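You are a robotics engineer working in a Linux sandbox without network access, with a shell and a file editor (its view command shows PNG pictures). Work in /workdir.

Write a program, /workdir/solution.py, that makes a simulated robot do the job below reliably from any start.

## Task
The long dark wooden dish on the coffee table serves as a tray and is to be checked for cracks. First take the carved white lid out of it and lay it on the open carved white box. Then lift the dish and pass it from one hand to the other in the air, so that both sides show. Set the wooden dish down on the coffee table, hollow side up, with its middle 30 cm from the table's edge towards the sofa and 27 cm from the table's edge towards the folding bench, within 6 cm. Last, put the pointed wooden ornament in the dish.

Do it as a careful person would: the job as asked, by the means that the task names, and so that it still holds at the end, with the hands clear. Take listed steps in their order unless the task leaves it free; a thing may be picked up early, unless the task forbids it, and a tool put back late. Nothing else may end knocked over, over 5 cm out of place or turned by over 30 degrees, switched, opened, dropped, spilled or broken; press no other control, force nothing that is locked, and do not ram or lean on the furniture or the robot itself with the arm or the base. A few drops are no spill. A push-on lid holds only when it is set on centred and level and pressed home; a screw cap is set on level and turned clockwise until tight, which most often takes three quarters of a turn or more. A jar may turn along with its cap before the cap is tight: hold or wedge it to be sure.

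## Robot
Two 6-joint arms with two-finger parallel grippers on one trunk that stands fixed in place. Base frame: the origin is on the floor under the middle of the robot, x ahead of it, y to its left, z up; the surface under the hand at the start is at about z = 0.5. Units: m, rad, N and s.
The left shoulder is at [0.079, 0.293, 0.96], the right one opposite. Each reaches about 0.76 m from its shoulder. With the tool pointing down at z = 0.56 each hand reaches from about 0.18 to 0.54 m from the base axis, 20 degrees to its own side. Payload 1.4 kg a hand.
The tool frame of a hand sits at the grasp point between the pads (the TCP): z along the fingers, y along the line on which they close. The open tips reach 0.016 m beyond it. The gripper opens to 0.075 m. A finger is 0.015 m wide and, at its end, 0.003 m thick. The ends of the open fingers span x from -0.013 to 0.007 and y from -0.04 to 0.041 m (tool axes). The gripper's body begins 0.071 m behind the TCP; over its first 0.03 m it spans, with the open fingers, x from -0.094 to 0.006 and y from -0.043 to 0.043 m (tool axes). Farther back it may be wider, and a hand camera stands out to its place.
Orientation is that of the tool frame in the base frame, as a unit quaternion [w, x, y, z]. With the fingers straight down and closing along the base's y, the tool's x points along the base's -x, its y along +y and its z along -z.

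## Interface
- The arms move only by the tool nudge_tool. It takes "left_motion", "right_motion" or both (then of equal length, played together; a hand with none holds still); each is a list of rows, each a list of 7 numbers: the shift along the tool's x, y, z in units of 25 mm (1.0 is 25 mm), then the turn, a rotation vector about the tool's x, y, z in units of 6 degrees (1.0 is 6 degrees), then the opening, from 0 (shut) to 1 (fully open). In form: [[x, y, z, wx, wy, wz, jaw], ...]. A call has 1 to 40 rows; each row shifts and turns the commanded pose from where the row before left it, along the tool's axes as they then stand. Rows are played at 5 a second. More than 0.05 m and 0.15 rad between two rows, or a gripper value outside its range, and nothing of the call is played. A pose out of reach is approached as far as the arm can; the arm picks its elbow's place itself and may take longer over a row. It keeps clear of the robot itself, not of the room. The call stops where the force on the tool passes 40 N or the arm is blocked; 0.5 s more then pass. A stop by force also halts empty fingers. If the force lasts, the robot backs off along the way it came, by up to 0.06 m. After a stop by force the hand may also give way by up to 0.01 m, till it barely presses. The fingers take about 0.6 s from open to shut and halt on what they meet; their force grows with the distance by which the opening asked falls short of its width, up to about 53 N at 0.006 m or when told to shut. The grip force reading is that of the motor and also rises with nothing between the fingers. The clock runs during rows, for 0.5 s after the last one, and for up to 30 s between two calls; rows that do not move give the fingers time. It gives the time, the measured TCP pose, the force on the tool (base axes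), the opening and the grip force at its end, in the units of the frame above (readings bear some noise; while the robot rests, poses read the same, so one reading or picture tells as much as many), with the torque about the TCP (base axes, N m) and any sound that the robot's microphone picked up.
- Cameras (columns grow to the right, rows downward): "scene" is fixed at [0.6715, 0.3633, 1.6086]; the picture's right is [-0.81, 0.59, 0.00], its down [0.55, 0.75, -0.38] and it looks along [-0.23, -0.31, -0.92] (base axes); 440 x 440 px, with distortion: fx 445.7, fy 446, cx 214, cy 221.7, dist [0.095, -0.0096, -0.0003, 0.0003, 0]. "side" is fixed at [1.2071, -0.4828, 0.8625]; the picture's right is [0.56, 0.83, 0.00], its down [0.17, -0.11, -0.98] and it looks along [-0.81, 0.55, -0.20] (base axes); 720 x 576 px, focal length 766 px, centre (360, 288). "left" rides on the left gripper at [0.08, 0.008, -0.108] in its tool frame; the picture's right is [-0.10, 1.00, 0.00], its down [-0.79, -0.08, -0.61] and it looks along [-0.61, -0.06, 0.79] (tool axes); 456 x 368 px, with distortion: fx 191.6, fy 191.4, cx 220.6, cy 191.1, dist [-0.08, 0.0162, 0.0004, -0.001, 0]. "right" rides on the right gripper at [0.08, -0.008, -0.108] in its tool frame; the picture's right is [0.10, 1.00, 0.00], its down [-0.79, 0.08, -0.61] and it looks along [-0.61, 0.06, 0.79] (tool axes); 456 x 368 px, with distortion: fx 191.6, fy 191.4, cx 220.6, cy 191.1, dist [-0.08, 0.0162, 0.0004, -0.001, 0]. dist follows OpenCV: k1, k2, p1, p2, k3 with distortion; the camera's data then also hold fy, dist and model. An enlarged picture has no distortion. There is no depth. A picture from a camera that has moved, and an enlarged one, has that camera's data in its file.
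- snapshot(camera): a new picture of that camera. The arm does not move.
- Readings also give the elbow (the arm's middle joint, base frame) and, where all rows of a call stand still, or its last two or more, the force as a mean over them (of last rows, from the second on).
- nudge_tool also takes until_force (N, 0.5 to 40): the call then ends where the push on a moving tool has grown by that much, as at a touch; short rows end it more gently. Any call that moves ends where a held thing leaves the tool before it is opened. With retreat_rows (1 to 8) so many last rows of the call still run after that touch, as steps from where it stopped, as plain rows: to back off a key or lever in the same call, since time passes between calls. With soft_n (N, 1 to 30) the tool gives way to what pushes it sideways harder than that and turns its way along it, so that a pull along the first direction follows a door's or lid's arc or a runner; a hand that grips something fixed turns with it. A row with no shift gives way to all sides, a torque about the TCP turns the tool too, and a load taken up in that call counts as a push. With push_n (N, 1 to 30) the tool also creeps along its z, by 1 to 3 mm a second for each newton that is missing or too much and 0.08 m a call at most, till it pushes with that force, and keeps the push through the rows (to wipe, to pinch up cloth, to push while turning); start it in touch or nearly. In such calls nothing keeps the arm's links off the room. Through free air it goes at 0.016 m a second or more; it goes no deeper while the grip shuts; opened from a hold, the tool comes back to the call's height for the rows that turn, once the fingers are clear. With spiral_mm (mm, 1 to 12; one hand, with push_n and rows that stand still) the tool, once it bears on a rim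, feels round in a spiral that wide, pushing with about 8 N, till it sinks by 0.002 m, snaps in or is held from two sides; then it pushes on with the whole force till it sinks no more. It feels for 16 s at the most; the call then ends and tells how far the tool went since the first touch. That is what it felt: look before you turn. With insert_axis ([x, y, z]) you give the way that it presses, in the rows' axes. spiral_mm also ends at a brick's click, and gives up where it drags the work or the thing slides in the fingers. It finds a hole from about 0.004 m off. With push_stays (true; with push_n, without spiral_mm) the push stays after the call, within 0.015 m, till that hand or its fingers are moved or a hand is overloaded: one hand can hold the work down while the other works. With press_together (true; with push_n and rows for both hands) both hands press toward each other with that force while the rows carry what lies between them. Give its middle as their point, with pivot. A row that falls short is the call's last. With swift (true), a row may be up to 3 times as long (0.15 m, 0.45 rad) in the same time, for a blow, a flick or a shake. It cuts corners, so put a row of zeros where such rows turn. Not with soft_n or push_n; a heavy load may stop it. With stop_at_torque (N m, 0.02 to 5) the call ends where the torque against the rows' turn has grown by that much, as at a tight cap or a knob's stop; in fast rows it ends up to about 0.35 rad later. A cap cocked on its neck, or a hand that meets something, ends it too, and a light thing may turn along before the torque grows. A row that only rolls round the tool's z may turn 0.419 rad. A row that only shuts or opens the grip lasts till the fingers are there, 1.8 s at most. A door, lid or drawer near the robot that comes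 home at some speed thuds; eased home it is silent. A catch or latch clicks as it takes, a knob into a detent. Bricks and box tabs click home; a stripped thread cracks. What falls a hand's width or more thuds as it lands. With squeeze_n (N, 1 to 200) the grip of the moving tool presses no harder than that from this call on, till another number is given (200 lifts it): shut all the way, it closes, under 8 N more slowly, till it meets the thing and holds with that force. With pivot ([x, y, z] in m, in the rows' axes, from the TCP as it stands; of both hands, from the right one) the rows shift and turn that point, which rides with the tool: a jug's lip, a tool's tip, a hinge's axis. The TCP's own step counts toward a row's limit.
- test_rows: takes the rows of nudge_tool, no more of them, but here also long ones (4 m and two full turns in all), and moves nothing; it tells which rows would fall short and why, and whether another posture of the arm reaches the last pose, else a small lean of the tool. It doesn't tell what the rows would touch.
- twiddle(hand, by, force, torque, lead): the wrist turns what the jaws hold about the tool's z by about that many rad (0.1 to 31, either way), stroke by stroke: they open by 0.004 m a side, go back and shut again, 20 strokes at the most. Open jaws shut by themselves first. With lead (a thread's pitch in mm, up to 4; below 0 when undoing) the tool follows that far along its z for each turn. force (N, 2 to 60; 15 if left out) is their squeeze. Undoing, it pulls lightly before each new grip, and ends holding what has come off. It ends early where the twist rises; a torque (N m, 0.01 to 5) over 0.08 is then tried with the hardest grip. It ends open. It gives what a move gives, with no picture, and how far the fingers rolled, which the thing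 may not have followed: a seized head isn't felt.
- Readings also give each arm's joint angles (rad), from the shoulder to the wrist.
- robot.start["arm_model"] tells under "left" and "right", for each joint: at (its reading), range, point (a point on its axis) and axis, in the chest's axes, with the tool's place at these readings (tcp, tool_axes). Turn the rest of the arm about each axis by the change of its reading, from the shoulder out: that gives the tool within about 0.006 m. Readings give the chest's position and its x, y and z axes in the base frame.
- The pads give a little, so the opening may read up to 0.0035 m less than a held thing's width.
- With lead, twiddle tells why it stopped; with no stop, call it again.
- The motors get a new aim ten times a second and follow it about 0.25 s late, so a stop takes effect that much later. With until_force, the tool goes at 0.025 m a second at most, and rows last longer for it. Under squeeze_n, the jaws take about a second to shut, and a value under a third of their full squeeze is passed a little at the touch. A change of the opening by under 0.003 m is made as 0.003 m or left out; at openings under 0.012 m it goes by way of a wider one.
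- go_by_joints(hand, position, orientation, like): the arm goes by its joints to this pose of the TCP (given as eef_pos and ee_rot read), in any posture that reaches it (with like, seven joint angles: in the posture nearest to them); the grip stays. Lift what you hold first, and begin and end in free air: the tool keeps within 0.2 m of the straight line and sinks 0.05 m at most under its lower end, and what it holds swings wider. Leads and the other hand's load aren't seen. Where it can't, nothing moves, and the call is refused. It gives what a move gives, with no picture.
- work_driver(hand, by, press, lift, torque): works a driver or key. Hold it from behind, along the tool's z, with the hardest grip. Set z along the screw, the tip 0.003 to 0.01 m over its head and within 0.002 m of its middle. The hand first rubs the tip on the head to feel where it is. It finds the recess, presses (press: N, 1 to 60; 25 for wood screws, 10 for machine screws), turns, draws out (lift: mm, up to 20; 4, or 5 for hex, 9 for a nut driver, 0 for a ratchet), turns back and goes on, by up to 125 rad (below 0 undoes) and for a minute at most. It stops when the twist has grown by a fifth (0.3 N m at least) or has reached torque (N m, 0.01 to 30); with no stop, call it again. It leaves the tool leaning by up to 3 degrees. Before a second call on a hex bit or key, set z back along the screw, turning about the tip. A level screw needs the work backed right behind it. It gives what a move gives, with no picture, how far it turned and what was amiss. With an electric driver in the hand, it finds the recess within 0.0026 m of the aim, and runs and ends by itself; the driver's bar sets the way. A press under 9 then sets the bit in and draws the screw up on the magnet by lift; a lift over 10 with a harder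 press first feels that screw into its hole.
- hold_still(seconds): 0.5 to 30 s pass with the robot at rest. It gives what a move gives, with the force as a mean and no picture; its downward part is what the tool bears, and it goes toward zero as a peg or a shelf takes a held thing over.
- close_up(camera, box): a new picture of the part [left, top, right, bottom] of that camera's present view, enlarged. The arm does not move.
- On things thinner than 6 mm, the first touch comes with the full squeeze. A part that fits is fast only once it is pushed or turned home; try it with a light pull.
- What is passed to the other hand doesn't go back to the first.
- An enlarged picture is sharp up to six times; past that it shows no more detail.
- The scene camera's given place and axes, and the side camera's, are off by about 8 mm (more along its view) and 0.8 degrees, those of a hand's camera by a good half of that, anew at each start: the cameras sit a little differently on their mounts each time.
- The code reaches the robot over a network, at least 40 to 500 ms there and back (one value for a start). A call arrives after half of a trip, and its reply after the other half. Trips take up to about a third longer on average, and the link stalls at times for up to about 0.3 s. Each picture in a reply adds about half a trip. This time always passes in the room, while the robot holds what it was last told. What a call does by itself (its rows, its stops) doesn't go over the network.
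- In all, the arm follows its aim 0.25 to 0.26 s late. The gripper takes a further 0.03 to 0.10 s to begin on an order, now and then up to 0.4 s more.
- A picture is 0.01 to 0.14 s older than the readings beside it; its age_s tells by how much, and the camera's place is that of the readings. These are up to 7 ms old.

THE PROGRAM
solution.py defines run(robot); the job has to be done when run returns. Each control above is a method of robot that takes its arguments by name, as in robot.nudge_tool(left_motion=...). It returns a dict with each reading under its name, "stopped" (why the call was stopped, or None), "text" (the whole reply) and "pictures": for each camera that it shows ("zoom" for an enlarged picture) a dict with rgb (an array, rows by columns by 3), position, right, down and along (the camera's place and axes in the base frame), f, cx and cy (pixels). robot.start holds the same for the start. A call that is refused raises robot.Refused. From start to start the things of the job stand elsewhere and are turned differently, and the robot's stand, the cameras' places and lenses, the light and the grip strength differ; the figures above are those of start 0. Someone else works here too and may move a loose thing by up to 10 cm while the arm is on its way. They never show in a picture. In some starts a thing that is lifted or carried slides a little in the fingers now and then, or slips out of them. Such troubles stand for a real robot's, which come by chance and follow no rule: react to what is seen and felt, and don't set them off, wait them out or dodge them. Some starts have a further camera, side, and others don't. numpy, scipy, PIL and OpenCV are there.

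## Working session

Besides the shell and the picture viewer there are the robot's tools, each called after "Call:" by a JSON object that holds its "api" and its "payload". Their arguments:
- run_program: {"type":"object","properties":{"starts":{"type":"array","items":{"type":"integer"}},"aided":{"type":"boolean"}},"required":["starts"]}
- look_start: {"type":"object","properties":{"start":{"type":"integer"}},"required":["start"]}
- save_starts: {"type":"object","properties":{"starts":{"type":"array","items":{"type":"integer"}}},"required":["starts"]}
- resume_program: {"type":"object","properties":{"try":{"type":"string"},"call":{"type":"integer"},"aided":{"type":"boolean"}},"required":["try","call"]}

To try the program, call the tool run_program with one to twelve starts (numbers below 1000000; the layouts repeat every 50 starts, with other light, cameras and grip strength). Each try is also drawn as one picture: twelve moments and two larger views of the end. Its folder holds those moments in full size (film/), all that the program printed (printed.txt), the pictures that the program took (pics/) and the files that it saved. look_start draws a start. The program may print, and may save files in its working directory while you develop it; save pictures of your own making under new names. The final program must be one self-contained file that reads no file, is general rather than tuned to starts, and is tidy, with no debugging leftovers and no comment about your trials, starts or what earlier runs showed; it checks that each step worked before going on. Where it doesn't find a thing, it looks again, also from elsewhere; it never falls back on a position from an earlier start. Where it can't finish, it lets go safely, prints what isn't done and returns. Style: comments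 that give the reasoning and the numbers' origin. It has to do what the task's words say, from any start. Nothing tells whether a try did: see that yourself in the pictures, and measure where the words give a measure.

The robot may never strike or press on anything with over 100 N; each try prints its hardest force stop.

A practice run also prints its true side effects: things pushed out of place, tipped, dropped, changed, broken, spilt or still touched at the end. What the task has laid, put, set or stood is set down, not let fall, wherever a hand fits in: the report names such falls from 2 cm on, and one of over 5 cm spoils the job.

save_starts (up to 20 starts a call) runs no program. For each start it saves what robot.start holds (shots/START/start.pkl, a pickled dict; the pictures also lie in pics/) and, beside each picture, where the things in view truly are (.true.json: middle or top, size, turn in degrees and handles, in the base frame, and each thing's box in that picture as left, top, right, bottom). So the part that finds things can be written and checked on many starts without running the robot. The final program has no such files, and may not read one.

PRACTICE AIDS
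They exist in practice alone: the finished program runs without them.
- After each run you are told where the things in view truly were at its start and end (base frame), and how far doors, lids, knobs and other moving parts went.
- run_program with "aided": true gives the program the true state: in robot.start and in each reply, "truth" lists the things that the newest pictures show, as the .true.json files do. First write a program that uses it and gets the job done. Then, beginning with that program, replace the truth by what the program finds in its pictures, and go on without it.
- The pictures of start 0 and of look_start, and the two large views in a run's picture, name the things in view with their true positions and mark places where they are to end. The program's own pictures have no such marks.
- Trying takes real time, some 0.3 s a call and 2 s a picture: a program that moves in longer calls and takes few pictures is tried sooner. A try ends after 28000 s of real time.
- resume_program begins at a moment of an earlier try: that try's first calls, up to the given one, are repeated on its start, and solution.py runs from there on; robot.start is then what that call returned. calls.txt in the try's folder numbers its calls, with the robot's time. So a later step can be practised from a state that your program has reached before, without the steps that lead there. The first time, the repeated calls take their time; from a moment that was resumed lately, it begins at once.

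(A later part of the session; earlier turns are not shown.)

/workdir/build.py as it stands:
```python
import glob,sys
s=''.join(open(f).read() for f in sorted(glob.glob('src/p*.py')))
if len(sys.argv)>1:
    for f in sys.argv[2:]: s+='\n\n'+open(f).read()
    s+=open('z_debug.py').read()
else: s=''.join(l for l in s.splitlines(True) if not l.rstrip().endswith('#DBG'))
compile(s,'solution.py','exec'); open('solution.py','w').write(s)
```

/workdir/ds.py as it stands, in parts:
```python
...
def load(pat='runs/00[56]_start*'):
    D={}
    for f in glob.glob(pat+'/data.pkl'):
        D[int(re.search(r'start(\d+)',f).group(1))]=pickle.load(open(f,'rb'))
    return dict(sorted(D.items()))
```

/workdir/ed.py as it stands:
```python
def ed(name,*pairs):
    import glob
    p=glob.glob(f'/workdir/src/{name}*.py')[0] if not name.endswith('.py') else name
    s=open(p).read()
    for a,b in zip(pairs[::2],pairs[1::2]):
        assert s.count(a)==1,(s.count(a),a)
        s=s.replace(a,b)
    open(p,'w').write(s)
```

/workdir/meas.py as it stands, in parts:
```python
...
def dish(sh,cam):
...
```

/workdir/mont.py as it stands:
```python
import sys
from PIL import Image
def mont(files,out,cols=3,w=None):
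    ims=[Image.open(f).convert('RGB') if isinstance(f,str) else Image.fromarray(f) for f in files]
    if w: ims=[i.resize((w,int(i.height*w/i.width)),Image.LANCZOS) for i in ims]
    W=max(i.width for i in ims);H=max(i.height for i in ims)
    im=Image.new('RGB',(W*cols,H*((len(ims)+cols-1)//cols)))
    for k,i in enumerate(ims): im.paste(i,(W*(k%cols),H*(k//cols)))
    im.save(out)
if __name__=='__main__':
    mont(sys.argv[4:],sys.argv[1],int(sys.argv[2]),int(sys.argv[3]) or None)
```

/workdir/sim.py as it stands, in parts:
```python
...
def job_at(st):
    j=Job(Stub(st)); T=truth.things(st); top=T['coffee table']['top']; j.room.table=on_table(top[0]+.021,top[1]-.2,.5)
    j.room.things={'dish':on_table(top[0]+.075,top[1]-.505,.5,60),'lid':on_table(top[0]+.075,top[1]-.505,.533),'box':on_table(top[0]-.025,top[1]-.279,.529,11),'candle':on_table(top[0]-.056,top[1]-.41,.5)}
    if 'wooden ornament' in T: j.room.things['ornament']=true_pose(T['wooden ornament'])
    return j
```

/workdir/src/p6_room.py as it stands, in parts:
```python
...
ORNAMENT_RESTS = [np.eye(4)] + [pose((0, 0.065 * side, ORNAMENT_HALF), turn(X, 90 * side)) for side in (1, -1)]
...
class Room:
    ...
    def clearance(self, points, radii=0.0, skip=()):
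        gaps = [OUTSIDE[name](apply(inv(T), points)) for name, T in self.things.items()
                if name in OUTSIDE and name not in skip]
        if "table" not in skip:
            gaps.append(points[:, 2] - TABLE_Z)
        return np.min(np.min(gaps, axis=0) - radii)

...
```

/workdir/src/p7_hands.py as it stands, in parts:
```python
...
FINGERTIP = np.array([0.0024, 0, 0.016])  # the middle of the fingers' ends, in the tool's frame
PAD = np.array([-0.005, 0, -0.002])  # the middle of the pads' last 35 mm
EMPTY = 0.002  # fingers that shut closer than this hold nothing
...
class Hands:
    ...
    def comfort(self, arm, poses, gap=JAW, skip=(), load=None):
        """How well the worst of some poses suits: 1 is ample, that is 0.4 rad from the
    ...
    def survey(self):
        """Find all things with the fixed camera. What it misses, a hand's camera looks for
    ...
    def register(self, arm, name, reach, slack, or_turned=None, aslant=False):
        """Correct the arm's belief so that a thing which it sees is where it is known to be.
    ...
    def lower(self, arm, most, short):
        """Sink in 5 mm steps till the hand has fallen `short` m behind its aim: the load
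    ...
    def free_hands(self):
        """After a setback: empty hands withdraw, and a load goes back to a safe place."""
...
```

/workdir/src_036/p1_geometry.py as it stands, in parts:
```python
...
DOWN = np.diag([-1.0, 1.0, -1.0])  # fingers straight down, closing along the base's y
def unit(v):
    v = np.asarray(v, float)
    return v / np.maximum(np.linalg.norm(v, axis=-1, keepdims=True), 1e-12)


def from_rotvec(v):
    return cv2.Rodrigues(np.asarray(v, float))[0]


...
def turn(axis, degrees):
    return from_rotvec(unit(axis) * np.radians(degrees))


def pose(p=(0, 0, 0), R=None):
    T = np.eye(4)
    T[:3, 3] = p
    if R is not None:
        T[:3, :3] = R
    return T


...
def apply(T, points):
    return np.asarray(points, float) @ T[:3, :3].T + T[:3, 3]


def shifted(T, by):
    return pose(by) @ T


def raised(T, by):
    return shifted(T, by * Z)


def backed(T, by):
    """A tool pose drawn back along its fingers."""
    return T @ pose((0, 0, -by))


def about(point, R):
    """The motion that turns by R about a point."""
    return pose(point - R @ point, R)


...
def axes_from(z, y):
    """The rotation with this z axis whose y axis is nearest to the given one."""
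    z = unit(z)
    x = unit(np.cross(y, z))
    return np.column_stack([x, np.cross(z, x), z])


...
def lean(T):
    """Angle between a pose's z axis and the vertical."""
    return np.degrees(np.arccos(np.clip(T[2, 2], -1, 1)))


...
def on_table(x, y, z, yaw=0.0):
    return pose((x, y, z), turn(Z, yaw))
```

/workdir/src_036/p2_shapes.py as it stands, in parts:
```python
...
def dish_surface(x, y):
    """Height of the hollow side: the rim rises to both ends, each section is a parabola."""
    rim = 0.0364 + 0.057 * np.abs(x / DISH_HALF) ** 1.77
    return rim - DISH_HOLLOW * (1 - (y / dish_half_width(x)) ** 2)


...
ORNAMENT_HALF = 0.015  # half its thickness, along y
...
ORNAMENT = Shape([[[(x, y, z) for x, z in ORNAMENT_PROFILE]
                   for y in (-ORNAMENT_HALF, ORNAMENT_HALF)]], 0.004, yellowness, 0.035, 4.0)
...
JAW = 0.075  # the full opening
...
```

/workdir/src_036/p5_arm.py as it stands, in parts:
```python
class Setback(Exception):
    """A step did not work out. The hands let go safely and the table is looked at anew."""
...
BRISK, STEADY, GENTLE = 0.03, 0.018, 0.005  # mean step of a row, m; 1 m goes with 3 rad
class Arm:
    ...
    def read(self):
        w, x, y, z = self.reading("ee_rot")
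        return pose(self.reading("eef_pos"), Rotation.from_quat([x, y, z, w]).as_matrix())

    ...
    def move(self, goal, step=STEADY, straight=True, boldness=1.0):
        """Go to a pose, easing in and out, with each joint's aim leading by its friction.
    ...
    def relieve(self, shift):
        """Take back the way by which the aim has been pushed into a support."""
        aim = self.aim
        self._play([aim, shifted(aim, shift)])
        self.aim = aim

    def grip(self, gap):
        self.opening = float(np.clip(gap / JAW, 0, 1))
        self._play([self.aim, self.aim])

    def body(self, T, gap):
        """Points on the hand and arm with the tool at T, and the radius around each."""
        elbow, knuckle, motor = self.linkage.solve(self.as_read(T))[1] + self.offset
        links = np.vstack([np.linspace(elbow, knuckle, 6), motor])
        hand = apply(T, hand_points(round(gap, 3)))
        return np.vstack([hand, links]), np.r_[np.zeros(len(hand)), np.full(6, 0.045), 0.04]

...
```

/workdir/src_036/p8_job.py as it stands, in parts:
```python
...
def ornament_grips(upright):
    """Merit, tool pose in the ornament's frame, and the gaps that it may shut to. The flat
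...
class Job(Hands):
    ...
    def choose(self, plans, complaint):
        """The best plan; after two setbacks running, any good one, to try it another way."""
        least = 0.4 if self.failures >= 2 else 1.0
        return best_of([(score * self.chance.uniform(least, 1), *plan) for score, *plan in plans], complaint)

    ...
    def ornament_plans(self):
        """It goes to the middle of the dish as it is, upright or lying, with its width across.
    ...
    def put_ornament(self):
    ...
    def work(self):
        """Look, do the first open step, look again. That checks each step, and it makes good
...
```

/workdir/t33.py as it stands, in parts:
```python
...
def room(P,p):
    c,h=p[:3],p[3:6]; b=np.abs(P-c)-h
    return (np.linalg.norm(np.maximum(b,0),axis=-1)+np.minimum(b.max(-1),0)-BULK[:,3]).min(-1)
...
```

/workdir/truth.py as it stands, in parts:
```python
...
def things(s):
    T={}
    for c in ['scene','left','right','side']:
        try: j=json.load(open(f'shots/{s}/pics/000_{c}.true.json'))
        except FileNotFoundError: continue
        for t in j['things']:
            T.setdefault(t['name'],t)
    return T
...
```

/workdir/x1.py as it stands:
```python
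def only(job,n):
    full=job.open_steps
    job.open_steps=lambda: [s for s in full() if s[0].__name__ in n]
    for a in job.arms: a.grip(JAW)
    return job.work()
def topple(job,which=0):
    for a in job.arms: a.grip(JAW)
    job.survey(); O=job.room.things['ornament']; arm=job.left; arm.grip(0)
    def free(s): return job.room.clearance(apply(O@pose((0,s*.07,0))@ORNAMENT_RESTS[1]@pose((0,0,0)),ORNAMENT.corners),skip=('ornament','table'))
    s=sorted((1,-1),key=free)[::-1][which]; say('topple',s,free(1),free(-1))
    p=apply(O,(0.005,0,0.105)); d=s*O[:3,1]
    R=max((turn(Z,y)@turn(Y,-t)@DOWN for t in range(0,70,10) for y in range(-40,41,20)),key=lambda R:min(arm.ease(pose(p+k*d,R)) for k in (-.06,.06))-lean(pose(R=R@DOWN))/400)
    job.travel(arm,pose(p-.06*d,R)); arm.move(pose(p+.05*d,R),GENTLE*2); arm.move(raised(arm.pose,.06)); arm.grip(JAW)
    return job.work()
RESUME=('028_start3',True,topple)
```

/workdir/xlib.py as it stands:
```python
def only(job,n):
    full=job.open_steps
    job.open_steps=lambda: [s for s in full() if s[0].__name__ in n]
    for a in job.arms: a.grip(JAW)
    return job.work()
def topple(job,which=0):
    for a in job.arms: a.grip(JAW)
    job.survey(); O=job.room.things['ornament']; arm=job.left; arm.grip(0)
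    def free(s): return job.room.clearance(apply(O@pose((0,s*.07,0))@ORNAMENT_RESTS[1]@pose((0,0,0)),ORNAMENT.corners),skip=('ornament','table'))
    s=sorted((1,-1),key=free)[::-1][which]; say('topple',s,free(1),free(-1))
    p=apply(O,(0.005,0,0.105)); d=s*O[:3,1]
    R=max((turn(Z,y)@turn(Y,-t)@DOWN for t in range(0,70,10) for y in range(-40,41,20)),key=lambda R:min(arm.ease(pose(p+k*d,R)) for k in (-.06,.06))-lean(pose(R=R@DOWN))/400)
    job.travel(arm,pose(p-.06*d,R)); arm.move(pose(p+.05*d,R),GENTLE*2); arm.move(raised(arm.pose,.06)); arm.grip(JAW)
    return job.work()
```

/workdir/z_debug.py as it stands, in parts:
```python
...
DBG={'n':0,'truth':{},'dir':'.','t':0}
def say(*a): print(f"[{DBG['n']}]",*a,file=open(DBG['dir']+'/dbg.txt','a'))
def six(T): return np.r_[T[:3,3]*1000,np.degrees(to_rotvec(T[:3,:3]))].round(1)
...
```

```bash
cd /workdir; cat >> xlib.py <<'E'
def drop(job,h=0.04,stop=True):
    for a in job.arms: a.grip(JAW)
    job.survey(); real=job.travel
    def travel(arm,goal):
        if arm.load:
            arm.move(raised(arm.pose,h)); arm.load=None; arm.grip(arm.gap+0.004); arm.grip(0); raise Setback('dropped')
        real(arm,goal)
    job.travel=travel
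    try: job.put_ornament()
    except Setback as e: say(e)
    job.travel=real; job.free_hands(); job.left.grip(JAW); job.survey()
    say('best plan',max([p[0] for p in job.ornament_plans()],default=-1))
    return lean(job.room.things['ornament']) if stop else job.work()
E
for s in 201 202 205 207 209 211 214 216; do grep "STEP put" runs/038_start$s/dbg.txt | head -1; done
echo "RESUME=('038_start207',True,drop)" | cat xlib.py - > x1.py; python build.py dev x1.py; sed -n 85,96p runs/038_start207/calls.txt | cut -c1-120
```

```text
[93] STEP put_ornament
[100] STEP put_ornament
[99] STEP put_ornament
[94] STEP put_ornament
[97] STEP put_ornament
[95] STEP put_ornament
[99] STEP put_ornament
[94] STEP put_ornament
85 182.1 s nudge_tool
86 183.7 s nudge_tool
87 185.0 s nudge_tool
88 189.1 s nudge_tool
89 190.9 s nudge_tool
90 194.6 s nudge_tool
91 195.1 s snapshot
92 195.7 s close_up
93 196.5 s close_up
94 197.4 s close_up
95 200.0 s nudge_tool
96 206.1 s nudge_tool
```

Call:
{"api": "resume_program", "payload": {"try": "038_start207", "call": 94}}

```text
start 207: the program ran to its end; ended at 252 s after 30 calls; force stops 0; side effects: wooden ornament was let fall 5 cm into its place; picture: runs/039_start207/film.png
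truly, at the start (base frame, m): carved lid middle [0.495, -0.175, 0.535], turned -90.0 degrees; carved box middle [0.395, 0.051, 0.541], turned -79.0 degrees; wooden dish middle [0.495, -0.175, 0.546], turned -120.0 degrees; coffee table top [0.42, 0.33, 0.5], turned -90.0 degrees; wooden ornament middle [0.606, 0.092, 0.571], turned 34.0 degrees; glass lid middle [0.364, -0.08, 0.628], turned -90.0 degrees; jar candle middle [0.364, -0.08, 0.562], turned 148.0 degrees; glass coaster middle [0.397, 0.051, 0.526], turned -80.0 degrees; glass coaster middle [0.397, 0.052, 0.521], turned -81.0 degrees; glass coaster middle [0.397, 0.051, 0.516], turned -80.0 degrees; coaster stand middle [0.397, 0.052, 0.523], turned -81.0 degrees
truly, at the end (base frame, m): carved lid middle [0.393, 0.049, 0.559], turned -79.0 degrees; carved box middle [0.395, 0.052, 0.541], turned -79.0 degrees; wooden dish middle [0.437, 0.318, 0.546], turned -129.0 degrees; coffee table top [0.42, 0.33, 0.5], turned -90.0 degrees; wooden ornament middle [0.571, 0.109, 0.571], turned 75.0 degrees
0.12688967534265402
```

```bash
cd /workdir && echo "RESUME=('038_start201',True,lambda j:drop(j,.06))" | cat xlib.py - > x1.py; python build.py dev x1.py
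```

```text
(no output)
```

Call:
{"api": "resume_program", "payload": {"try": "038_start201", "call": 93}}

```text
start 201: the program ran to its end; ended at 272 s after 49 calls; force stops 0; side effects: burl ornament was dropped, not set down; wooden ornament was let fall 11 cm into its place; picture: runs/040_start201/film.png
truly, at the start (base frame, m): carved lid middle [0.495, -0.175, 0.535], turned -90.0 degrees; carved box middle [0.395, 0.051, 0.541], turned -79.0 degrees; wooden dish middle [0.495, -0.175, 0.546], turned -120.0 degrees; coffee table top [0.42, 0.33, 0.5], turned -90.0 degrees; wooden ornament middle [0.637, 0.141, 0.571], turned -11.0 degrees; glass lid middle [0.364, -0.08, 0.628], turned -90.0 degrees; jar candle middle [0.364, -0.08, 0.562], turned 148.0 degrees; glass coaster middle [0.397, 0.051, 0.526], turned -80.0 degrees; glass coaster middle [0.397, 0.052, 0.521], turned -81.0 degrees; glass coaster middle [0.397, 0.051, 0.516], turned -80.0 degrees; glass coaster middle [0.397, 0.052, 0.511], turned -82.0 degrees; coaster stand middle [0.397, 0.052, 0.523], turned -81.0 degrees
truly, at the end (base frame, m): carved lid middle [0.395, 0.051, 0.556], turned -79.0 degrees; carved box middle [0.395, 0.051, 0.541], turned -79.0 degrees; wooden dish middle [0.439, 0.337, 0.546], turned -118.0 degrees; coffee table top [0.42, 0.33, 0.5], turned -90.0 degrees; wooden ornament middle [0.546, 0.231, 0.527], turned 102.0 degrees
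89.27096513175854
```

```bash
cd /workdir && echo "RESUME=('038_start216',True,lambda j:drop(j,.06))" | cat xlib.py - > x1.py; python build.py dev x1.py
```

```text
(no output)
```

Call:
{"api": "resume_program", "payload": {"try": "038_start216", "call": 94}}

```text
start 216: the program ran to its end; ended at 230 s after 31 calls; force stops 0; side effects: burl ornament was dropped, not set down; wooden ornament was let fall 13 cm into its place; picture: runs/041_start216/film.png
truly, at the start (base frame, m): carved lid middle [0.495, -0.175, 0.535], turned -90.0 degrees; carved box middle [0.395, 0.051, 0.541], turned -79.0 degrees; wooden dish middle [0.495, -0.175, 0.546], turned -120.0 degrees; coffee table top [0.42, 0.33, 0.5], turned -90.0 degrees; wooden ornament middle [0.535, 0.152, 0.571], turned 90.0 degrees; glass lid middle [0.364, -0.08, 0.628], turned -90.0 degrees; jar candle middle [0.364, -0.08, 0.562], turned 148.0 degrees; glass coaster middle [0.397, 0.051, 0.526], turned -80.0 degrees; glass coaster middle [0.397, 0.052, 0.521], turned -81.0 degrees; glass coaster middle [0.397, 0.051, 0.516], turned -80.0 degrees; glass coaster middle [0.397, 0.052, 0.511], turned -82.0 degrees; coaster stand middle [0.397, 0.052, 0.523], turned -81.0 degrees
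truly, at the end (base frame, m): carved lid middle [0.394, 0.051, 0.556], turned -79.0 degrees; carved box middle [0.395, 0.051, 0.541], turned -79.0 degrees; wooden dish middle [0.428, 0.332, 0.546], turned -141.0 degrees; coffee table top [0.42, 0.33, 0.5], turned -90.0 degrees; wooden ornament middle [0.553, 0.248, 0.515], turned -172.0 degrees
90.35076571663093
```

```bash
cd /workdir && echo "RESUME=('038_start202',True,lambda j:drop(j,.06))" | cat xlib.py - > x1.py; python build.py dev x1.py
```

```text
(no output)
```

Call:
{"api": "resume_program", "payload": {"try": "038_start202", "call": 100}}

```text
start 202: the program ran to its end; ended at 249 s after 31 calls; force stops 0; side effects: burl ornament was dropped, not set down; wooden ornament was let fall 11 cm into its place; picture: runs/042_start202/film.png
truly, at the start (base frame, m): carved lid middle [0.495, -0.125, 0.535], turned -90.0 degrees; carved box middle [0.395, 0.101, 0.541], turned -79.0 degrees; wooden dish middle [0.495, -0.125, 0.546], turned -120.0 degrees; coffee table top [0.42, 0.38, 0.5], turned -90.0 degrees; wooden ornament middle [0.565, 0.184, 0.571], turned -172.0 degrees; glass lid middle [0.364, -0.03, 0.628], turned -90.0 degrees; jar candle middle [0.364, -0.03, 0.562], turned 148.0 degrees; glass coaster middle [0.397, 0.101, 0.526], turned -80.0 degrees; glass coaster middle [0.397, 0.102, 0.521], turned -81.0 degrees; glass coaster middle [0.397, 0.101, 0.516], turned -80.0 degrees; glass coaster middle [0.397, 0.102, 0.511], turned -82.0 degrees; coaster stand middle [0.397, 0.102, 0.523], turned -81.0 degrees
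truly, at the end (base frame, m): carved lid middle [0.393, 0.094, 0.556], turned -80.0 degrees; carved box middle [0.392, 0.093, 0.541], turned -81.0 degrees; wooden dish middle [0.411, 0.376, 0.546], turned -151.0 degrees; coffee table top [0.42, 0.38, 0.5], turned -90.0 degrees; wooden ornament middle [0.43, 0.176, 0.534], turned 66.0 degrees
89.77758867232508
```

```bash
cd /workdir && for r in 040_start201 041_start216 042_start202; do grep "ornament \[\|best plan\|MISSING" runs/$r/dbg.txt | tail -4 | cut -c1-220; done; python mont.py v/a.png 3 500 $(for r in 040_start201 041_start216 042_start202; do ls runs/$r/*findorn* | tail -1; done)
```

```text
[43] room box [410.  34. 529.] 10 | lid [410.  35. 556.] 9 | dish [461. 322. 500.] 61 | candle [381. -96. 500.] 1 | MISSING ornament
[48]   ornament [622.9 144.3 513.9 -88.6 -13.1  14.1] [0.34 0.44 0.58] 0.36
[48] room box [410.  34. 529.] 10 | lid [410.  35. 556.] 9 | dish [461. 322. 500.] 61 | candle [381. -96. 500.] 1 | ornament [623. 144. 514.] 17 lean 89 | 
[49] best plan -1
[15] left sees ornament [0.1 0.2 0.1] [0.1 1.4 0.9] 0.77
[31]   ornament [ 572.4  169.9  515.3    8.8 -123.8 -123.1] [0.53 0.93 0.49] 0.97
[31] room box [403.  44. 529.] 11 | lid [402.  45. 556.] 11 | dish [438. 325. 500.] 38 | candle [373. -85. 500.] 8 | ornament [572. 170. 515.] -172 lean 90 | 
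[31] best plan -1
[15] left sees ornament [-0.3 -0.4  0. ] [-1.4 -1.2  1.3] 0.86
[31]   ornament [482.  158.5 516.  -79.3 -50.1  50.6] [0.44 0.45 0.55] 0.92
[31] room box [384. 113. 529.] 11 | lid [382. 106. 556.] 10 | dish [398. 389. 500.] -151 | candle [355. -20. 500.] -9 | ornament [482. 159. 516.] 65 lean 90 | 
[31] best plan -1
```

View /workdir/v/a.png

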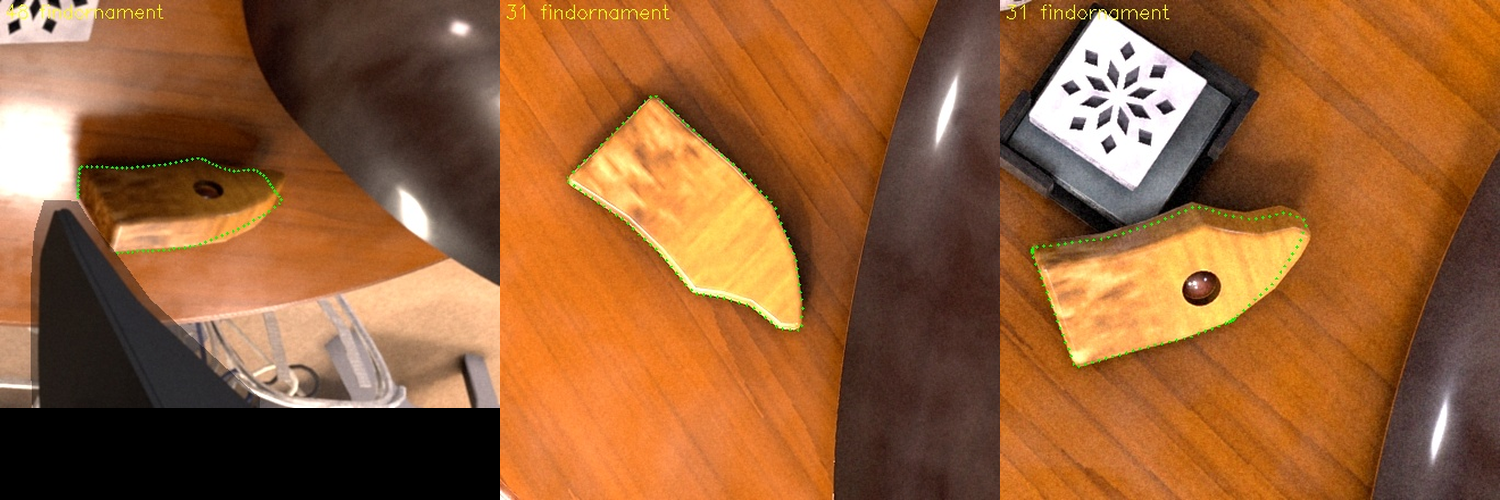

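```bash
cd /workdir && cat > t42.py <<'E'
import pickle,glob,re,numpy as np
n=0
for d in sorted(glob.glob('runs/0[123]*_start*')):
    r=int(d[5:8])
    if r not in (18,24,27,28,32,34,37,38): continue
    n+=1
    try: L=pickle.load(open(d+'/rec.pkl','rb'))
    except Exception: continue
    txt=open(d+'/dbg.txt').read()
    steps=[(int(a),b) for a,b in re.findall(r'\[(\d+)\] STEP (\w+)',txt)]
    gaps=[int(a) for a in re.findall(r'\[(\d+)\] gap',txt)]
    for k,l in enumerate(L[1:],1):
        s=l[2].get('stopped')
        if s and 'left the tool' in s:
            hand='left' if 'left hand' in s else 'right'
            g=max(a for a in gaps if a<k); st=[b for a,b in steps if a<k][-1]
            p0=np.array(L[g][2][hand+'_eef_pos']); p1=np.array(L[k][2][hand+'_eef_pos'])
            rows=len(list(l[1].values())[0])
            print(d[5:],k,st,'moved',((p1-p0)*1000).round(),'t',round(l[2]['time']-L[g][2]['time'],1),s[11:17],'of',rows,'gap',l[2][hand+'_finger_gap'])
print(n,'tries')
E
python t42.py
```

```text
027_start30 109 put_ornament moved [15. -0. 67.] t 2.3 row 5  of 5 gap 0.0
028_start19 22 lay_lid moved [-10.  -2. 127.] t 5.6 row 6  of 9 gap 0.0
028_start65 24 lay_lid moved [-10.  -4.  36.] t 2.8 row 9  of 9 gap 0.0
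034_start108 21 lay_lid moved [-1. -1. 24.] t 2.4 row 7  of 10 gap 0.0
034_start136 20 lay_lid moved [-7. -1. 34.] t 2.4 row 8  of 10 gap 0.0
037_start121 22 lay_lid moved [-9. -4. 98.] t 5.7 row 5  of 9 gap 0.0
037_start156 24 lay_lid moved [ -9.  -4. 142.] t 5.1 row 7  of 9 gap 0.0
037_start158 22 lay_lid moved [-5. -3. 36.] t 5.1 row 1  of 9 gap 0.0
037_start158 43 lay_lid moved [ -8.  -4. 159.] t 6.8 row 9  of 9 gap 0.0
037_start158 191 put_ornament moved [-8. -1. 76.] t 5.2 row 4  of 4 gap 0.0
038_start212 21 lay_lid moved [ -7.  -2. 142.] t 6.6 row 7  of 9 gap 0.0
038_start212 45 lay_lid moved [-10.  -2. 153.] t 6.5 row 8  of 9 gap 0.0
84 tries
```

```bash
cd /workdir; cat src/p4_linkage.py; cat > t43.py <<'E'
import sim
from sim import *
from multiprocessing import Pool
sim.say=lambda *a:None
def grips(upright):
    for half_turn,tilt,high,side in product((0,180),range(42,139,8),(0.035,0.08),SL):
        R=turn(X,0)@turn(Z,half_turn+90)@turn(X,0)@turn(Y,-tilt)@DOWN
        R=turn(Z,side)@R
        yield 0.6-abs(side)/100, pose((0.005,0,high)-R@(PAD+0.011*Z),R),(0.055,0.069)
sim.ornament_grips=grips
def one(a):
    global SL
    SL,x,y=a
    j=job_at(16); j.room.things['dish']=on_table(.44,.32,.5,45); s=''
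    for yaw in range(0,180,30):
        T=on_table(x,y,.5,yaw+90)@ORNAMENT_RESTS[1]; j.room.things['ornament']=T
        if j.room.clearance(apply(T,ORNAMENT.corners),skip=('ornament','table'))<0: s+='#'; continue
        b=max([p[0] for p in j.ornament_plans()],default=-1); s+='.' if b<=0 else str(min(9,int(b*15)))
    return s
with Pool(2) as p:
  for SL in ((0,),(0,-15,15)):
    t0=time.time()
    xs=np.arange(.68,.43,-.04); ys=np.arange(.34,-.07,-.05)
    r=p.map(one,[(SL,x,y) for x in xs for y in ys])
    print('    ',*[f"{y:6.2f}" for y in ys])
    for k,x in enumerate(xs): print(f"{x:.2f}",*r[k*len(ys):(k+1)*len(ys)])
    print(time.time()-t0)
E
python t43.py
```

```text
# --------------------------------------------------------------------------------------
# The arms: joint angles for a pose, and the room that a hand takes.
# --------------------------------------------------------------------------------------

# What the arms refuse to enter, as test_rows tells it: the trunk and the beam across it
# (half depth, half width, lowest and highest z), and a ball round each arm's shoulder.
BODY, SHOULDER_RADIUS = ((0.172, 0.2, 0.0, 0.88), (0.172, 0.43, 0.79, 0.88)), 0.08
# Balls (x, y, z, radius) round the last bend and the wrist motor, then, in the tool's frame,
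# round the camera, the barrel's end and the hand's body.
BULK = np.array([(0, 0, 0, 0.045), (0, 0, 0, 0.04), (0.084, 0, -0.117, 0.025),
                 (-0.044, 0, -0.19, 0.035), (-0.044, 0, -0.07, 0.07)])


class Linkage:
    """An arm turns about the vertical, bends three times in that plane, then swings and
    rolls the hand. That has a closed solution; the lengths come from the robot's model."""

    def __init__(self, model, chest):
        self.used = [k for k, (low, high) in enumerate(model["range"]) if high > low]
        at, self.limits, points, axes = (np.array(model[key], float)[self.used]
                                         for key in ("at", "range", "point", "axis"))
        self.at, self.points, self.axes = at, points + chest, unit(axes)
        self.tool = pose(np.add(model["tcp"], chest),
                         Rotation.from_matrix(np.transpose(model["tool_axes"])).as_matrix())
        self.base, shoulder, elbow, knuckle, swing, roll = self.points
        wrist = roll + self.axes[5] * ((swing - roll) @ self.axes[5])
        self.wrist = apply(inv(self.tool), wrist)
        self.shoulder = np.linalg.norm((shoulder - self.base)[:2]), shoulder[2]
        self.lengths = np.linalg.norm(np.diff([shoulder, elbow, knuckle, wrist], axis=0), axis=1)
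        across = np.cross(Z, unit((wrist - self.base) * (1, 1, 0)))
        z = self.tool[:3, 2]
        self.signs = np.sign(np.sum(self.axes * [Z, across, across, across, np.cross(z, across), z], axis=1))
        self.zero = 0.0
        self.zero = at - self.solve(self.tool)[0]

    def solve(self, T):
        """Joint angles (rad), the places of elbow, last bend and wrist motor, and how
        much further (m) the arm could stretch; below 0 the pose is out of reach."""
        upper, fore, link = self.lengths
        x, y, z = T[:3, :3].T
        wrist = apply(T, self.wrist)
        azimuth = np.arctan2(wrist[1] - self.base[1], wrist[0] - self.base[0])
        out = np.array([np.cos(azimuth), np.sin(azimuth), 0])
        across = np.array([-out[1], out[0], 0])
        pitch = np.arctan2(z @ out, z[2]) % (2 * np.pi)
        knuckle = wrist - link * (np.sin(pitch) * out + np.cos(pitch) * Z)
        shoulder = np.r_[(self.base + self.shoulder[0] * out)[:2], self.shoulder[1]]
        span = knuckle - shoulder
        reach = np.linalg.norm(span)
        bend = np.arccos(np.clip((reach ** 2 - upper ** 2 - fore ** 2) / (2 * upper * fore), -1, 1))
        lift = (np.arctan2(span @ out, span[2]) % (2 * np.pi)
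                - np.arctan2(fore * np.sin(bend), upper + fore * np.cos(bend)))
        elbow = shoulder + upper * (np.sin(lift) * out + np.cos(lift) * Z)
        swing_axis = np.sin(pitch) * Z - np.cos(pitch) * out
        angles = np.array([azimuth, lift, bend, pitch - lift - bend, np.arcsin(np.clip(z @ across, -1, 1)),
                           np.arctan2(swing_axis @ y, -swing_axis @ x)])
        places = np.array([elbow, knuckle, wrist + 0.045 * swing_axis])
        return self.zero + self.signs * angles, places, upper + fore - reach

    def forward(self, angles):
        T = np.eye(4)
        for point, axis, angle in zip(self.points, self.axes, angles - self.at):
            T = T @ about(point, from_rotvec(axis * angle))
        return T @ self.tool

    def ease(self, T):
        """How far a pose is from the arm's limits and the trunk, in rad; 0.1 m count as 1 rad.
        In the last 12 mm of its stretch the arm jerks and its force reading runs wild."""
        angles, places, spare = self.solve(T)
        balls = np.vstack([places[1:], apply(T, BULK[2:, :3])])
        room = np.min([np.linalg.norm(balls - self.points[1], axis=1) - SHOULDER_RADIUS,
                       *(outside_block(balls, *part) for part in BODY)] - BULK[:, 3])
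        return min(*(angles - self.limits[:, 0]), *(self.limits[:, 1] - angles), 10 * min(spare - 0.012, room))
       0.34   0.29   0.24   0.19   0.14   0.09   0.04  -0.01  -0.06
0.68 ...... ...... ...... ...... ...... ...... ...... ...... ......
0.64 ...... ...... ...... ...... ...... ...... ...... ...... ......
0.60 ...... 00.... 00.... 00.... 0..... ...... ...... ...... ......
0.56 #0...# #00..# 000... 00.... 00.... 0..... 0..... ...... ......
0.52 ###### ###### #012## 1123.. 1103.. 00.2.. 0#.0.. #....# ......
0.48 ###### ###### ###### 2222#. ###3.. ###### ###### #..### .#....
0.44 ###### ###### ###### 0.0##. 1##### ###### ###### ###### ######
5.766438007354736
       0.34   0.29   0.24   0.19   0.14   0.09   0.04  -0.01  -0.06
0.68 ...... ...... ...... ...... ...... ...... ...... ...... ......
0.64 ...... ...... ...... ...... ...... ...... ...... ...... ......
0.60 ...... 00.... 00.... 00.... 0..... ...... ...... ...... ......
0.56 #0...# #00..# 000... 00.... 00.... 0..... 0..... ...... ......
0.52 ###### ###### #012## 1123.. 1103.. 00.2.. 0#.0.. #....# ......
0.48 ###### ###### ###### 2222#. ###3.. ###### ###### #..### .#....
0.44 ###### ###### ###### 0.0##. 1##### ###### ###### ###### ######
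14.984461784362793
```

```bash
cd /workdir && cp -r src src_038 && cat src/p1_geometry.py | sed -n 1,105p
```

```text
from contextlib import suppress
from functools import lru_cache
from itertools import product

import cv2
import numpy as np
from scipy.ndimage import gaussian_filter1d, map_coordinates
from scipy.spatial import cKDTree
from scipy.spatial.transform import Rotation

# --------------------------------------------------------------------------------------
# Geometry. Poses are 4 x 4 matrices; lengths in m, angles in degrees unless said.
# --------------------------------------------------------------------------------------

X, Y, Z = np.eye(3)
DOWN = np.diag([-1.0, 1.0, -1.0])  # fingers straight down, closing along the base's y


def unit(v):
    v = np.asarray(v, float)
    return v / np.maximum(np.linalg.norm(v, axis=-1, keepdims=True), 1e-12)


def from_rotvec(v):
    return cv2.Rodrigues(np.asarray(v, float))[0]


def to_rotvec(R):
    return Rotation.from_matrix(R).as_rotvec()


def turn(axis, degrees):
    return from_rotvec(unit(axis) * np.radians(degrees))


def pose(p=(0, 0, 0), R=None):
    T = np.eye(4)
    T[:3, 3] = p
    if R is not None:
        T[:3, :3] = R
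    return T


def inv(T):
    return pose(-T[:3, :3].T @ T[:3, 3], T[:3, :3].T)


def apply(T, points):
    return np.asarray(points, float) @ T[:3, :3].T + T[:3, 3]


def shifted(T, by):
    return pose(by) @ T


def raised(T, by):
    return shifted(T, by * Z)


def backed(T, by):
    """A tool pose drawn back along its fingers."""
    return T @ pose((0, 0, -by))


def about(point, R):
    """The motion that turns by R about a point."""
    return pose(point - R @ point, R)


def between(A, B, share):
    """The pose a share of the way from A to B, going straight and turning evenly."""
    swing = to_rotvec(A[:3, :3].T @ B[:3, :3])
    return pose(A[:3, 3] + share * (B[:3, 3] - A[:3, 3]), A[:3, :3] @ from_rotvec(share * swing))


def apart(A, B):
    """Distance and angle between two poses."""
    angle = np.linalg.norm(to_rotvec(A[:3, :3].T @ B[:3, :3]))
    return np.linalg.norm(A[:3, 3] - B[:3, 3]), np.degrees(angle)


def axes_from(z, y):
    """The rotation with this z axis whose y axis is nearest to the given one."""
    z = unit(z)
    x = unit(np.cross(y, z))
    return np.column_stack([x, np.cross(z, x), z])


def heading(T):
    return np.degrees(np.arctan2(T[1, 0], T[0, 0]))


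def lean(T):
    """Angle between a pose's z axis and the vertical."""
    return np.degrees(np.arccos(np.clip(T[2, 2], -1, 1)))


def outside_block(points, half_x, half_y, low, high):
    """How far points are from a block about the z axis; below 0 they are inside."""
    beyond = np.abs(points - (low + high) / 2 * Z) - (half_x, half_y, (high - low) / 2)
    return np.linalg.norm(np.maximum(beyond, 0), axis=1) + np.minimum(beyond.max(axis=1), 0)


def on_table(x, y, z, yaw=0.0):
    return pose((x, y, z), turn(Z, yaw))
```

```bash
cd /workdir && python - <<'E'
from ed import ed
ed('p6','''# The ornament on a level floor, its middle over the origin: upright, or on either face.
ORNAMENT_RESTS = [np.eye(4)] + [pose((0, 0.065 * side, ORNAMENT_HALF), turn(X, 90 * side)) for side in (1, -1)]
''','''# The ornament on a level floor, its middle over the origin: upright, or lying along y on
# either face or on either narrow side. The sides slant by 6 degrees.
UPRIGHT = np.eye(4)
ORNAMENT_RESTS = [UPRIGHT,
                  pose((0, 0.065, ORNAMENT_HALF), turn(X, 90)),
                  pose((0, -0.065, ORNAMENT_HALF), turn(X, -90)),
                  pose((0, -0.065, 0.029), turn(Z, 90) @ turn(Y, 84)),
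                  pose((0, 0.065, 0.036), turn(Z, 90) @ turn(Y, -96))]
''')
ed('p7','''            if start[2, 3] - before > most or arm.gap < EMPTY:
                raise Setback(f"the {arm.load.name} does not come to rest")
''','''            if start[2, 3] - before > most or arm.gap < EMPTY:
                raise Setback(f"the {arm.name} hand meets no support")
''')
ed('p8','''    point stays 8 mm off the hand's body."""
    for half_turn in (0, 180):
        for askew, tilt in product((0, -20, 20, -40, 40), range(0, 71, 7)) if upright else ():
            if not askew or tilt > 50:
                R = turn(Z, half_turn + askew) @ turn(Y, -tilt) @ DOWN
                yield 0.2 if askew else 1.0, pose((0.007, 0, 0.108) - R @ PAD, R), (0.025, 0.06 if askew else 0.035)
        sides = product(range(56, 76, 3), [0.084]) if upright else product(range(42, 139, 6), (0.035, 0.06, 0.08))
        for tilt, high in sides:
            R = turn(Z, half_turn + 90) @ turn(Y, -tilt) @ DOWN
            yield 0.6 - abs(high - 0.07), pose((0.005, 0, high) - R @ (PAD + 0.011 * Z), R), (0.055, 0.069)
''','''    point stays 8 mm off the hand's body. If it lies, the tool leans up to 48 degrees to either end."""
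    if upright:
        faces = [*product([0], range(0, 71, 7), [0.108]), *product((-20, 20, -40, 40), (56, 63, 70), [0.108])]
        sides = [*product(range(56, 76, 3), [0.084])]
    else:
        faces = [*product([0], range(42, 139, 6), (0.045, 0.108))]
        sides = [*product(range(42, 139, 6), (0.035, 0.06, 0.084))]
    for half_turn in (0, 180):
        for askew, tilt, high in faces:
            R = turn(Z, half_turn + askew) @ turn(Y, -tilt) @ DOWN
            yield 0.2 if askew else 1.0, pose((0.007, 0, high) - R @ PAD, R), (0.025, 0.06 if askew else 0.035)
        for tilt, high in sides:
            R = turn(Z, half_turn + 90) @ turn(Y, -tilt) @ DOWN
            yield 0.6 - abs(high - 0.07), pose((0.005, 0, high) - R @ (PAD + 0.011 * Z), R), (0.055, 0.069)
''','''    def ornament_plans(self):
        """It goes to the middle of the dish as it is, upright or lying, with its width across.
        So it stands firmly on both slopes, and if it ever fell it would stay in the dish."""
        ornament = self.room.things["ornament"]
        rest = max(ORNAMENT_RESTS, key=lambda rest: rest[2, :3] @ ornament[2, :3])
        for arm, (merit, grip, gaps) in product(self.arms, ornament_grips(rest is ORNAMENT_RESTS[0])):
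            tool = ornament @ grip
            pick = self.comfort(arm, [tool, backed(tool, 0.07), raised(tool, 0.08)], skip=("ornament",))
            for yaw, askew in product((90, -90), (0, -12, 12)) if pick > 0 else ():
                place = self.room.things["dish"] @ on_table(0, 0, dish_surface(0.015, 0.035), yaw + askew) @ rest
                tool = place @ grip
                put = self.comfort(arm, [tool, backed(tool, 0.07), backed(raised(tool, 0.03), 0.08)], skip=("ornament",))
                yield merit * min(pick, put) * (1 - abs(askew) / 60), arm, grip, gaps, place

    def put_ornament(self):
        arm, grip, gaps, place = self.choose(self.ornament_plans(), "no hand reaches both ornament and dish")
''','''    def ornament_rest(self):
        return max(ORNAMENT_RESTS, key=lambda rest: rest[2, :3] @ self.room.things["ornament"][2, :3])

    def ornament_plans(self):
        """It goes to the middle of the dish with its width across. So it stands firmly on both
        slopes, and if it ever fell it would stay in the dish. One that has toppled is stood up
        again if the grip allows, and else laid lengthwise."""
        now = self.ornament_rest()
        rests = [(1.0, UPRIGHT)] if now is UPRIGHT else [(1.0, UPRIGHT), (0.5, now)]
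        for arm, (merit, grip, gaps) in product(self.arms, ornament_grips(now is UPRIGHT)):
            tool = self.room.things["ornament"] @ grip
            pick = self.comfort(arm, [tool, backed(tool, 0.07), raised(tool, 0.08)], skip=("ornament",))
            for (liking, rest), yaw, askew in product(rests, (90, -90), (0, -12, 12)) if pick > 0 else ():
                place = self.room.things["dish"] @ on_table(0, 0, dish_surface(0.015, 0.035), yaw + askew) @ rest
                tool = place @ grip
                put = self.comfort(arm, [tool, backed(tool, 0.07), backed(raised(tool, 0.03), 0.08)], skip=("ornament",))
                yield merit * liking * min(pick, put) * (1 - abs(askew) / 60), arm, grip, gaps, place

    def ornament_prospect(self):
        return max((plan[0] for plan in self.ornament_plans()), default=0)

    def ornament_drags(self):
        """Merit, spot on top and way for drawing the lying ornament by one end to where it can
        be taken. The other end, 90 mm away, trails behind like a cart."""
        def room():
            return self.room.clearance(apply(things["ornament"], ORNAMENT.points), skip=("ornament", "table"))

        things, ends, drags = self.room.things, [(0.005, 0, 0.02), (0.005, 0, 0.11)], []
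        start, least = things["ornament"], min(room(), 0.008)
        for order, bearing in product((ends, ends[::-1]), range(0, 360, 30)):
            spot = np.r_[apply(start, order[0])[:2], apply(start, ORNAMENT.corners)[:, 2].max()]
            things["ornament"], step = start, 0.02 * turn(Z, bearing) @ X
            for count in range(1, 9):
                drawn, trailing = apply(things["ornament"], order)
                swing = from_rotvec(Z * np.cross(drawn - trailing, step) / 0.09 ** 2)
                things["ornament"] = shifted(about(drawn, swing) @ things["ornament"], step)
                if room() < least:
                    break
                drags.append((self.ornament_prospect() * (1 - count / 20), spot, count * step))
        things["ornament"] = start
        return [drag for drag in drags if drag[0] > 0]

    def drag_ornament(self):
        """The pads grip better than the polished table, so the fingertips can draw it along."""
        gap, plans = 2 * EMPTY, []
        for (merit, spot, way), arm, tilt, roll in product(self.ornament_drags(), self.arms, (0, 20, 40, 55), (0, -90, 90)):
            outward = unit((spot - arm.linkage.base) * (1, 1, 0))
            R = turn(np.cross(outward, Z), tilt) @ axes_from(-Z, np.cross(Z, outward)) @ turn(Z, roll)
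            tool = pose(spot - R @ FINGERTIP, R)
            score = self.comfort(arm, [tool, backed(tool, 0.1), shifted(tool, way)], gap, ("ornament",))
            plans.append((merit * score * (1 - tilt / 100), arm, tool, way))
        arm, tool, way = self.choose(plans, "the ornament lies out of reach")
        say("drag", arm.name, six(tool), way)  #DBG
        arm.grip(JAW)
        self.travel(arm, backed(tool, 0.1))
        self.register(arm, "ornament", 0.045, 6)
        arm.grip(gap)
        arm.move(raised(tool, 0.015), 2 * GENTLE)
        self.lower(arm, 0.05, 0.006)
        arm.relieve(-0.01 * Z)  # presses with about 4 N
        arm.move(shifted(arm.pose, way), GENTLE)
        arm.relieve(0.01 * Z)
        arm.move(raised(arm.pose, 0.04), GENTLE)

    def put_ornament(self):
        if self.ornament_rest() is not UPRIGHT and self.ornament_prospect() < 0.03:
            return self.drag_ornament()
        arm, grip, gaps, place = self.choose(self.ornament_plans(), "no hand reaches both ornament and dish")
''','''                later = max((plan[0] for plan in self.ornament_plans()), default=0)
''','''                later = self.ornament_prospect()
''')
E
grep -n "ORNAMENT_RESTS\[0\]" src/*.py; cat >> xlib.py <<'E'
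def go(job,rounds=5):
    for a in job.arms: a.grip(JAW)
    real=job.survey; n=[0]
    def survey():
        n[0]+=1
        if n[0]>rounds: raise KeyError('enough')
        real()
    job.survey=survey
    return job.work()
E
tail -2 runs/041_start216/calls.txt runs/040_start201/calls.txt runs/042_start202/calls.txt
echo "RESUME=('038_start216',True,go)" | cat xlib.py - > x1.py; python build.py dev x1.py
```

```text
tail: option used in invalid context -- 2
```

```bash
cd /workdir && for r in 041_start216 040_start201 042_start202; do wc -l runs/$r/calls.txt; head -n2 runs/$r/calls.txt; tail -n2 runs/$r/calls.txt; done; grep -c . solution.py; grep -n "RESUME=" solution.py
```

```text
125 runs/041_start216/calls.txt
1 3.9 s nudge_tool
2 7.7 s nudge_tool
124 229.4 s close_up
125 230.1 s close_up
142 runs/040_start201/calls.txt
1 3.7 s nudge_tool
2 7.8 s nudge_tool
141 266.2 s close_up
142 272.0 s nudge_tool
131 runs/042_start202/calls.txt
1 4.2 s nudge_tool
2 7.8 s nudge_tool
130 247.7 s close_up
131 248.4 s close_up
1571
1829:RESUME=('038_start216',True,go)
```

Call:
{"api": "resume_program", "payload": {"try": "041_start216", "call": 125}}

```text
start 216: the program ran to its end; ended at 477 s after 95 calls; force stops 0; side effects: burl ornament was dropped, not set down; wooden ornament was let fall 13 cm into its place; picture: runs/043_start216/film.png
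truly, at the start (base frame, m): carved lid middle [0.495, -0.175, 0.535], turned -90.0 degrees; carved box middle [0.395, 0.051, 0.541], turned -79.0 degrees; wooden dish middle [0.495, -0.175, 0.546], turned -120.0 degrees; coffee table top [0.42, 0.33, 0.5], turned -90.0 degrees; wooden ornament middle [0.535, 0.152, 0.571], turned 90.0 degrees; glass lid middle [0.364, -0.08, 0.628], turned -90.0 degrees; jar candle middle [0.364, -0.08, 0.562], turned 148.0 degrees; glass coaster middle [0.397, 0.051, 0.526], turned -80.0 degrees; glass coaster middle [0.397, 0.052, 0.521], turned -81.0 degrees; glass coaster middle [0.397, 0.051, 0.516], turned -80.0 degrees; glass coaster middle [0.397, 0.052, 0.511], turned -82.0 degrees; coaster stand middle [0.397, 0.052, 0.523], turned -81.0 degrees
truly, at the end (base frame, m): carved lid middle [0.394, 0.051, 0.556], turned -79.0 degrees; carved box middle [0.395, 0.051, 0.541], turned -79.0 degrees; wooden dish middle [0.428, 0.332, 0.546], turned -141.0 degrees; coffee table top [0.42, 0.33, 0.5], turned -90.0 degrees; wooden ornament middle [0.56, 0.217, 0.515], turned -171.0 degrees; glass coaster middle [0.397, 0.051, 0.526], turned -80.0 degrees; glass coaster middle [0.397, 0.052, 0.521], turned -81.0 degrees; glass coaster middle [0.397, 0.051, 0.516], turned -80.0 degrees; glass coaster middle [0.397, 0.052, 0.511], turned -82.0 degrees; coaster stand middle [0.397, 0.052, 0.523], turned -81.0 degrees; glass lid middle [0.364, -0.08, 0.628], turned -90.0 degrees; jar candle middle [0.364, -0.08, 0.562], turned 148.0 degrees
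```

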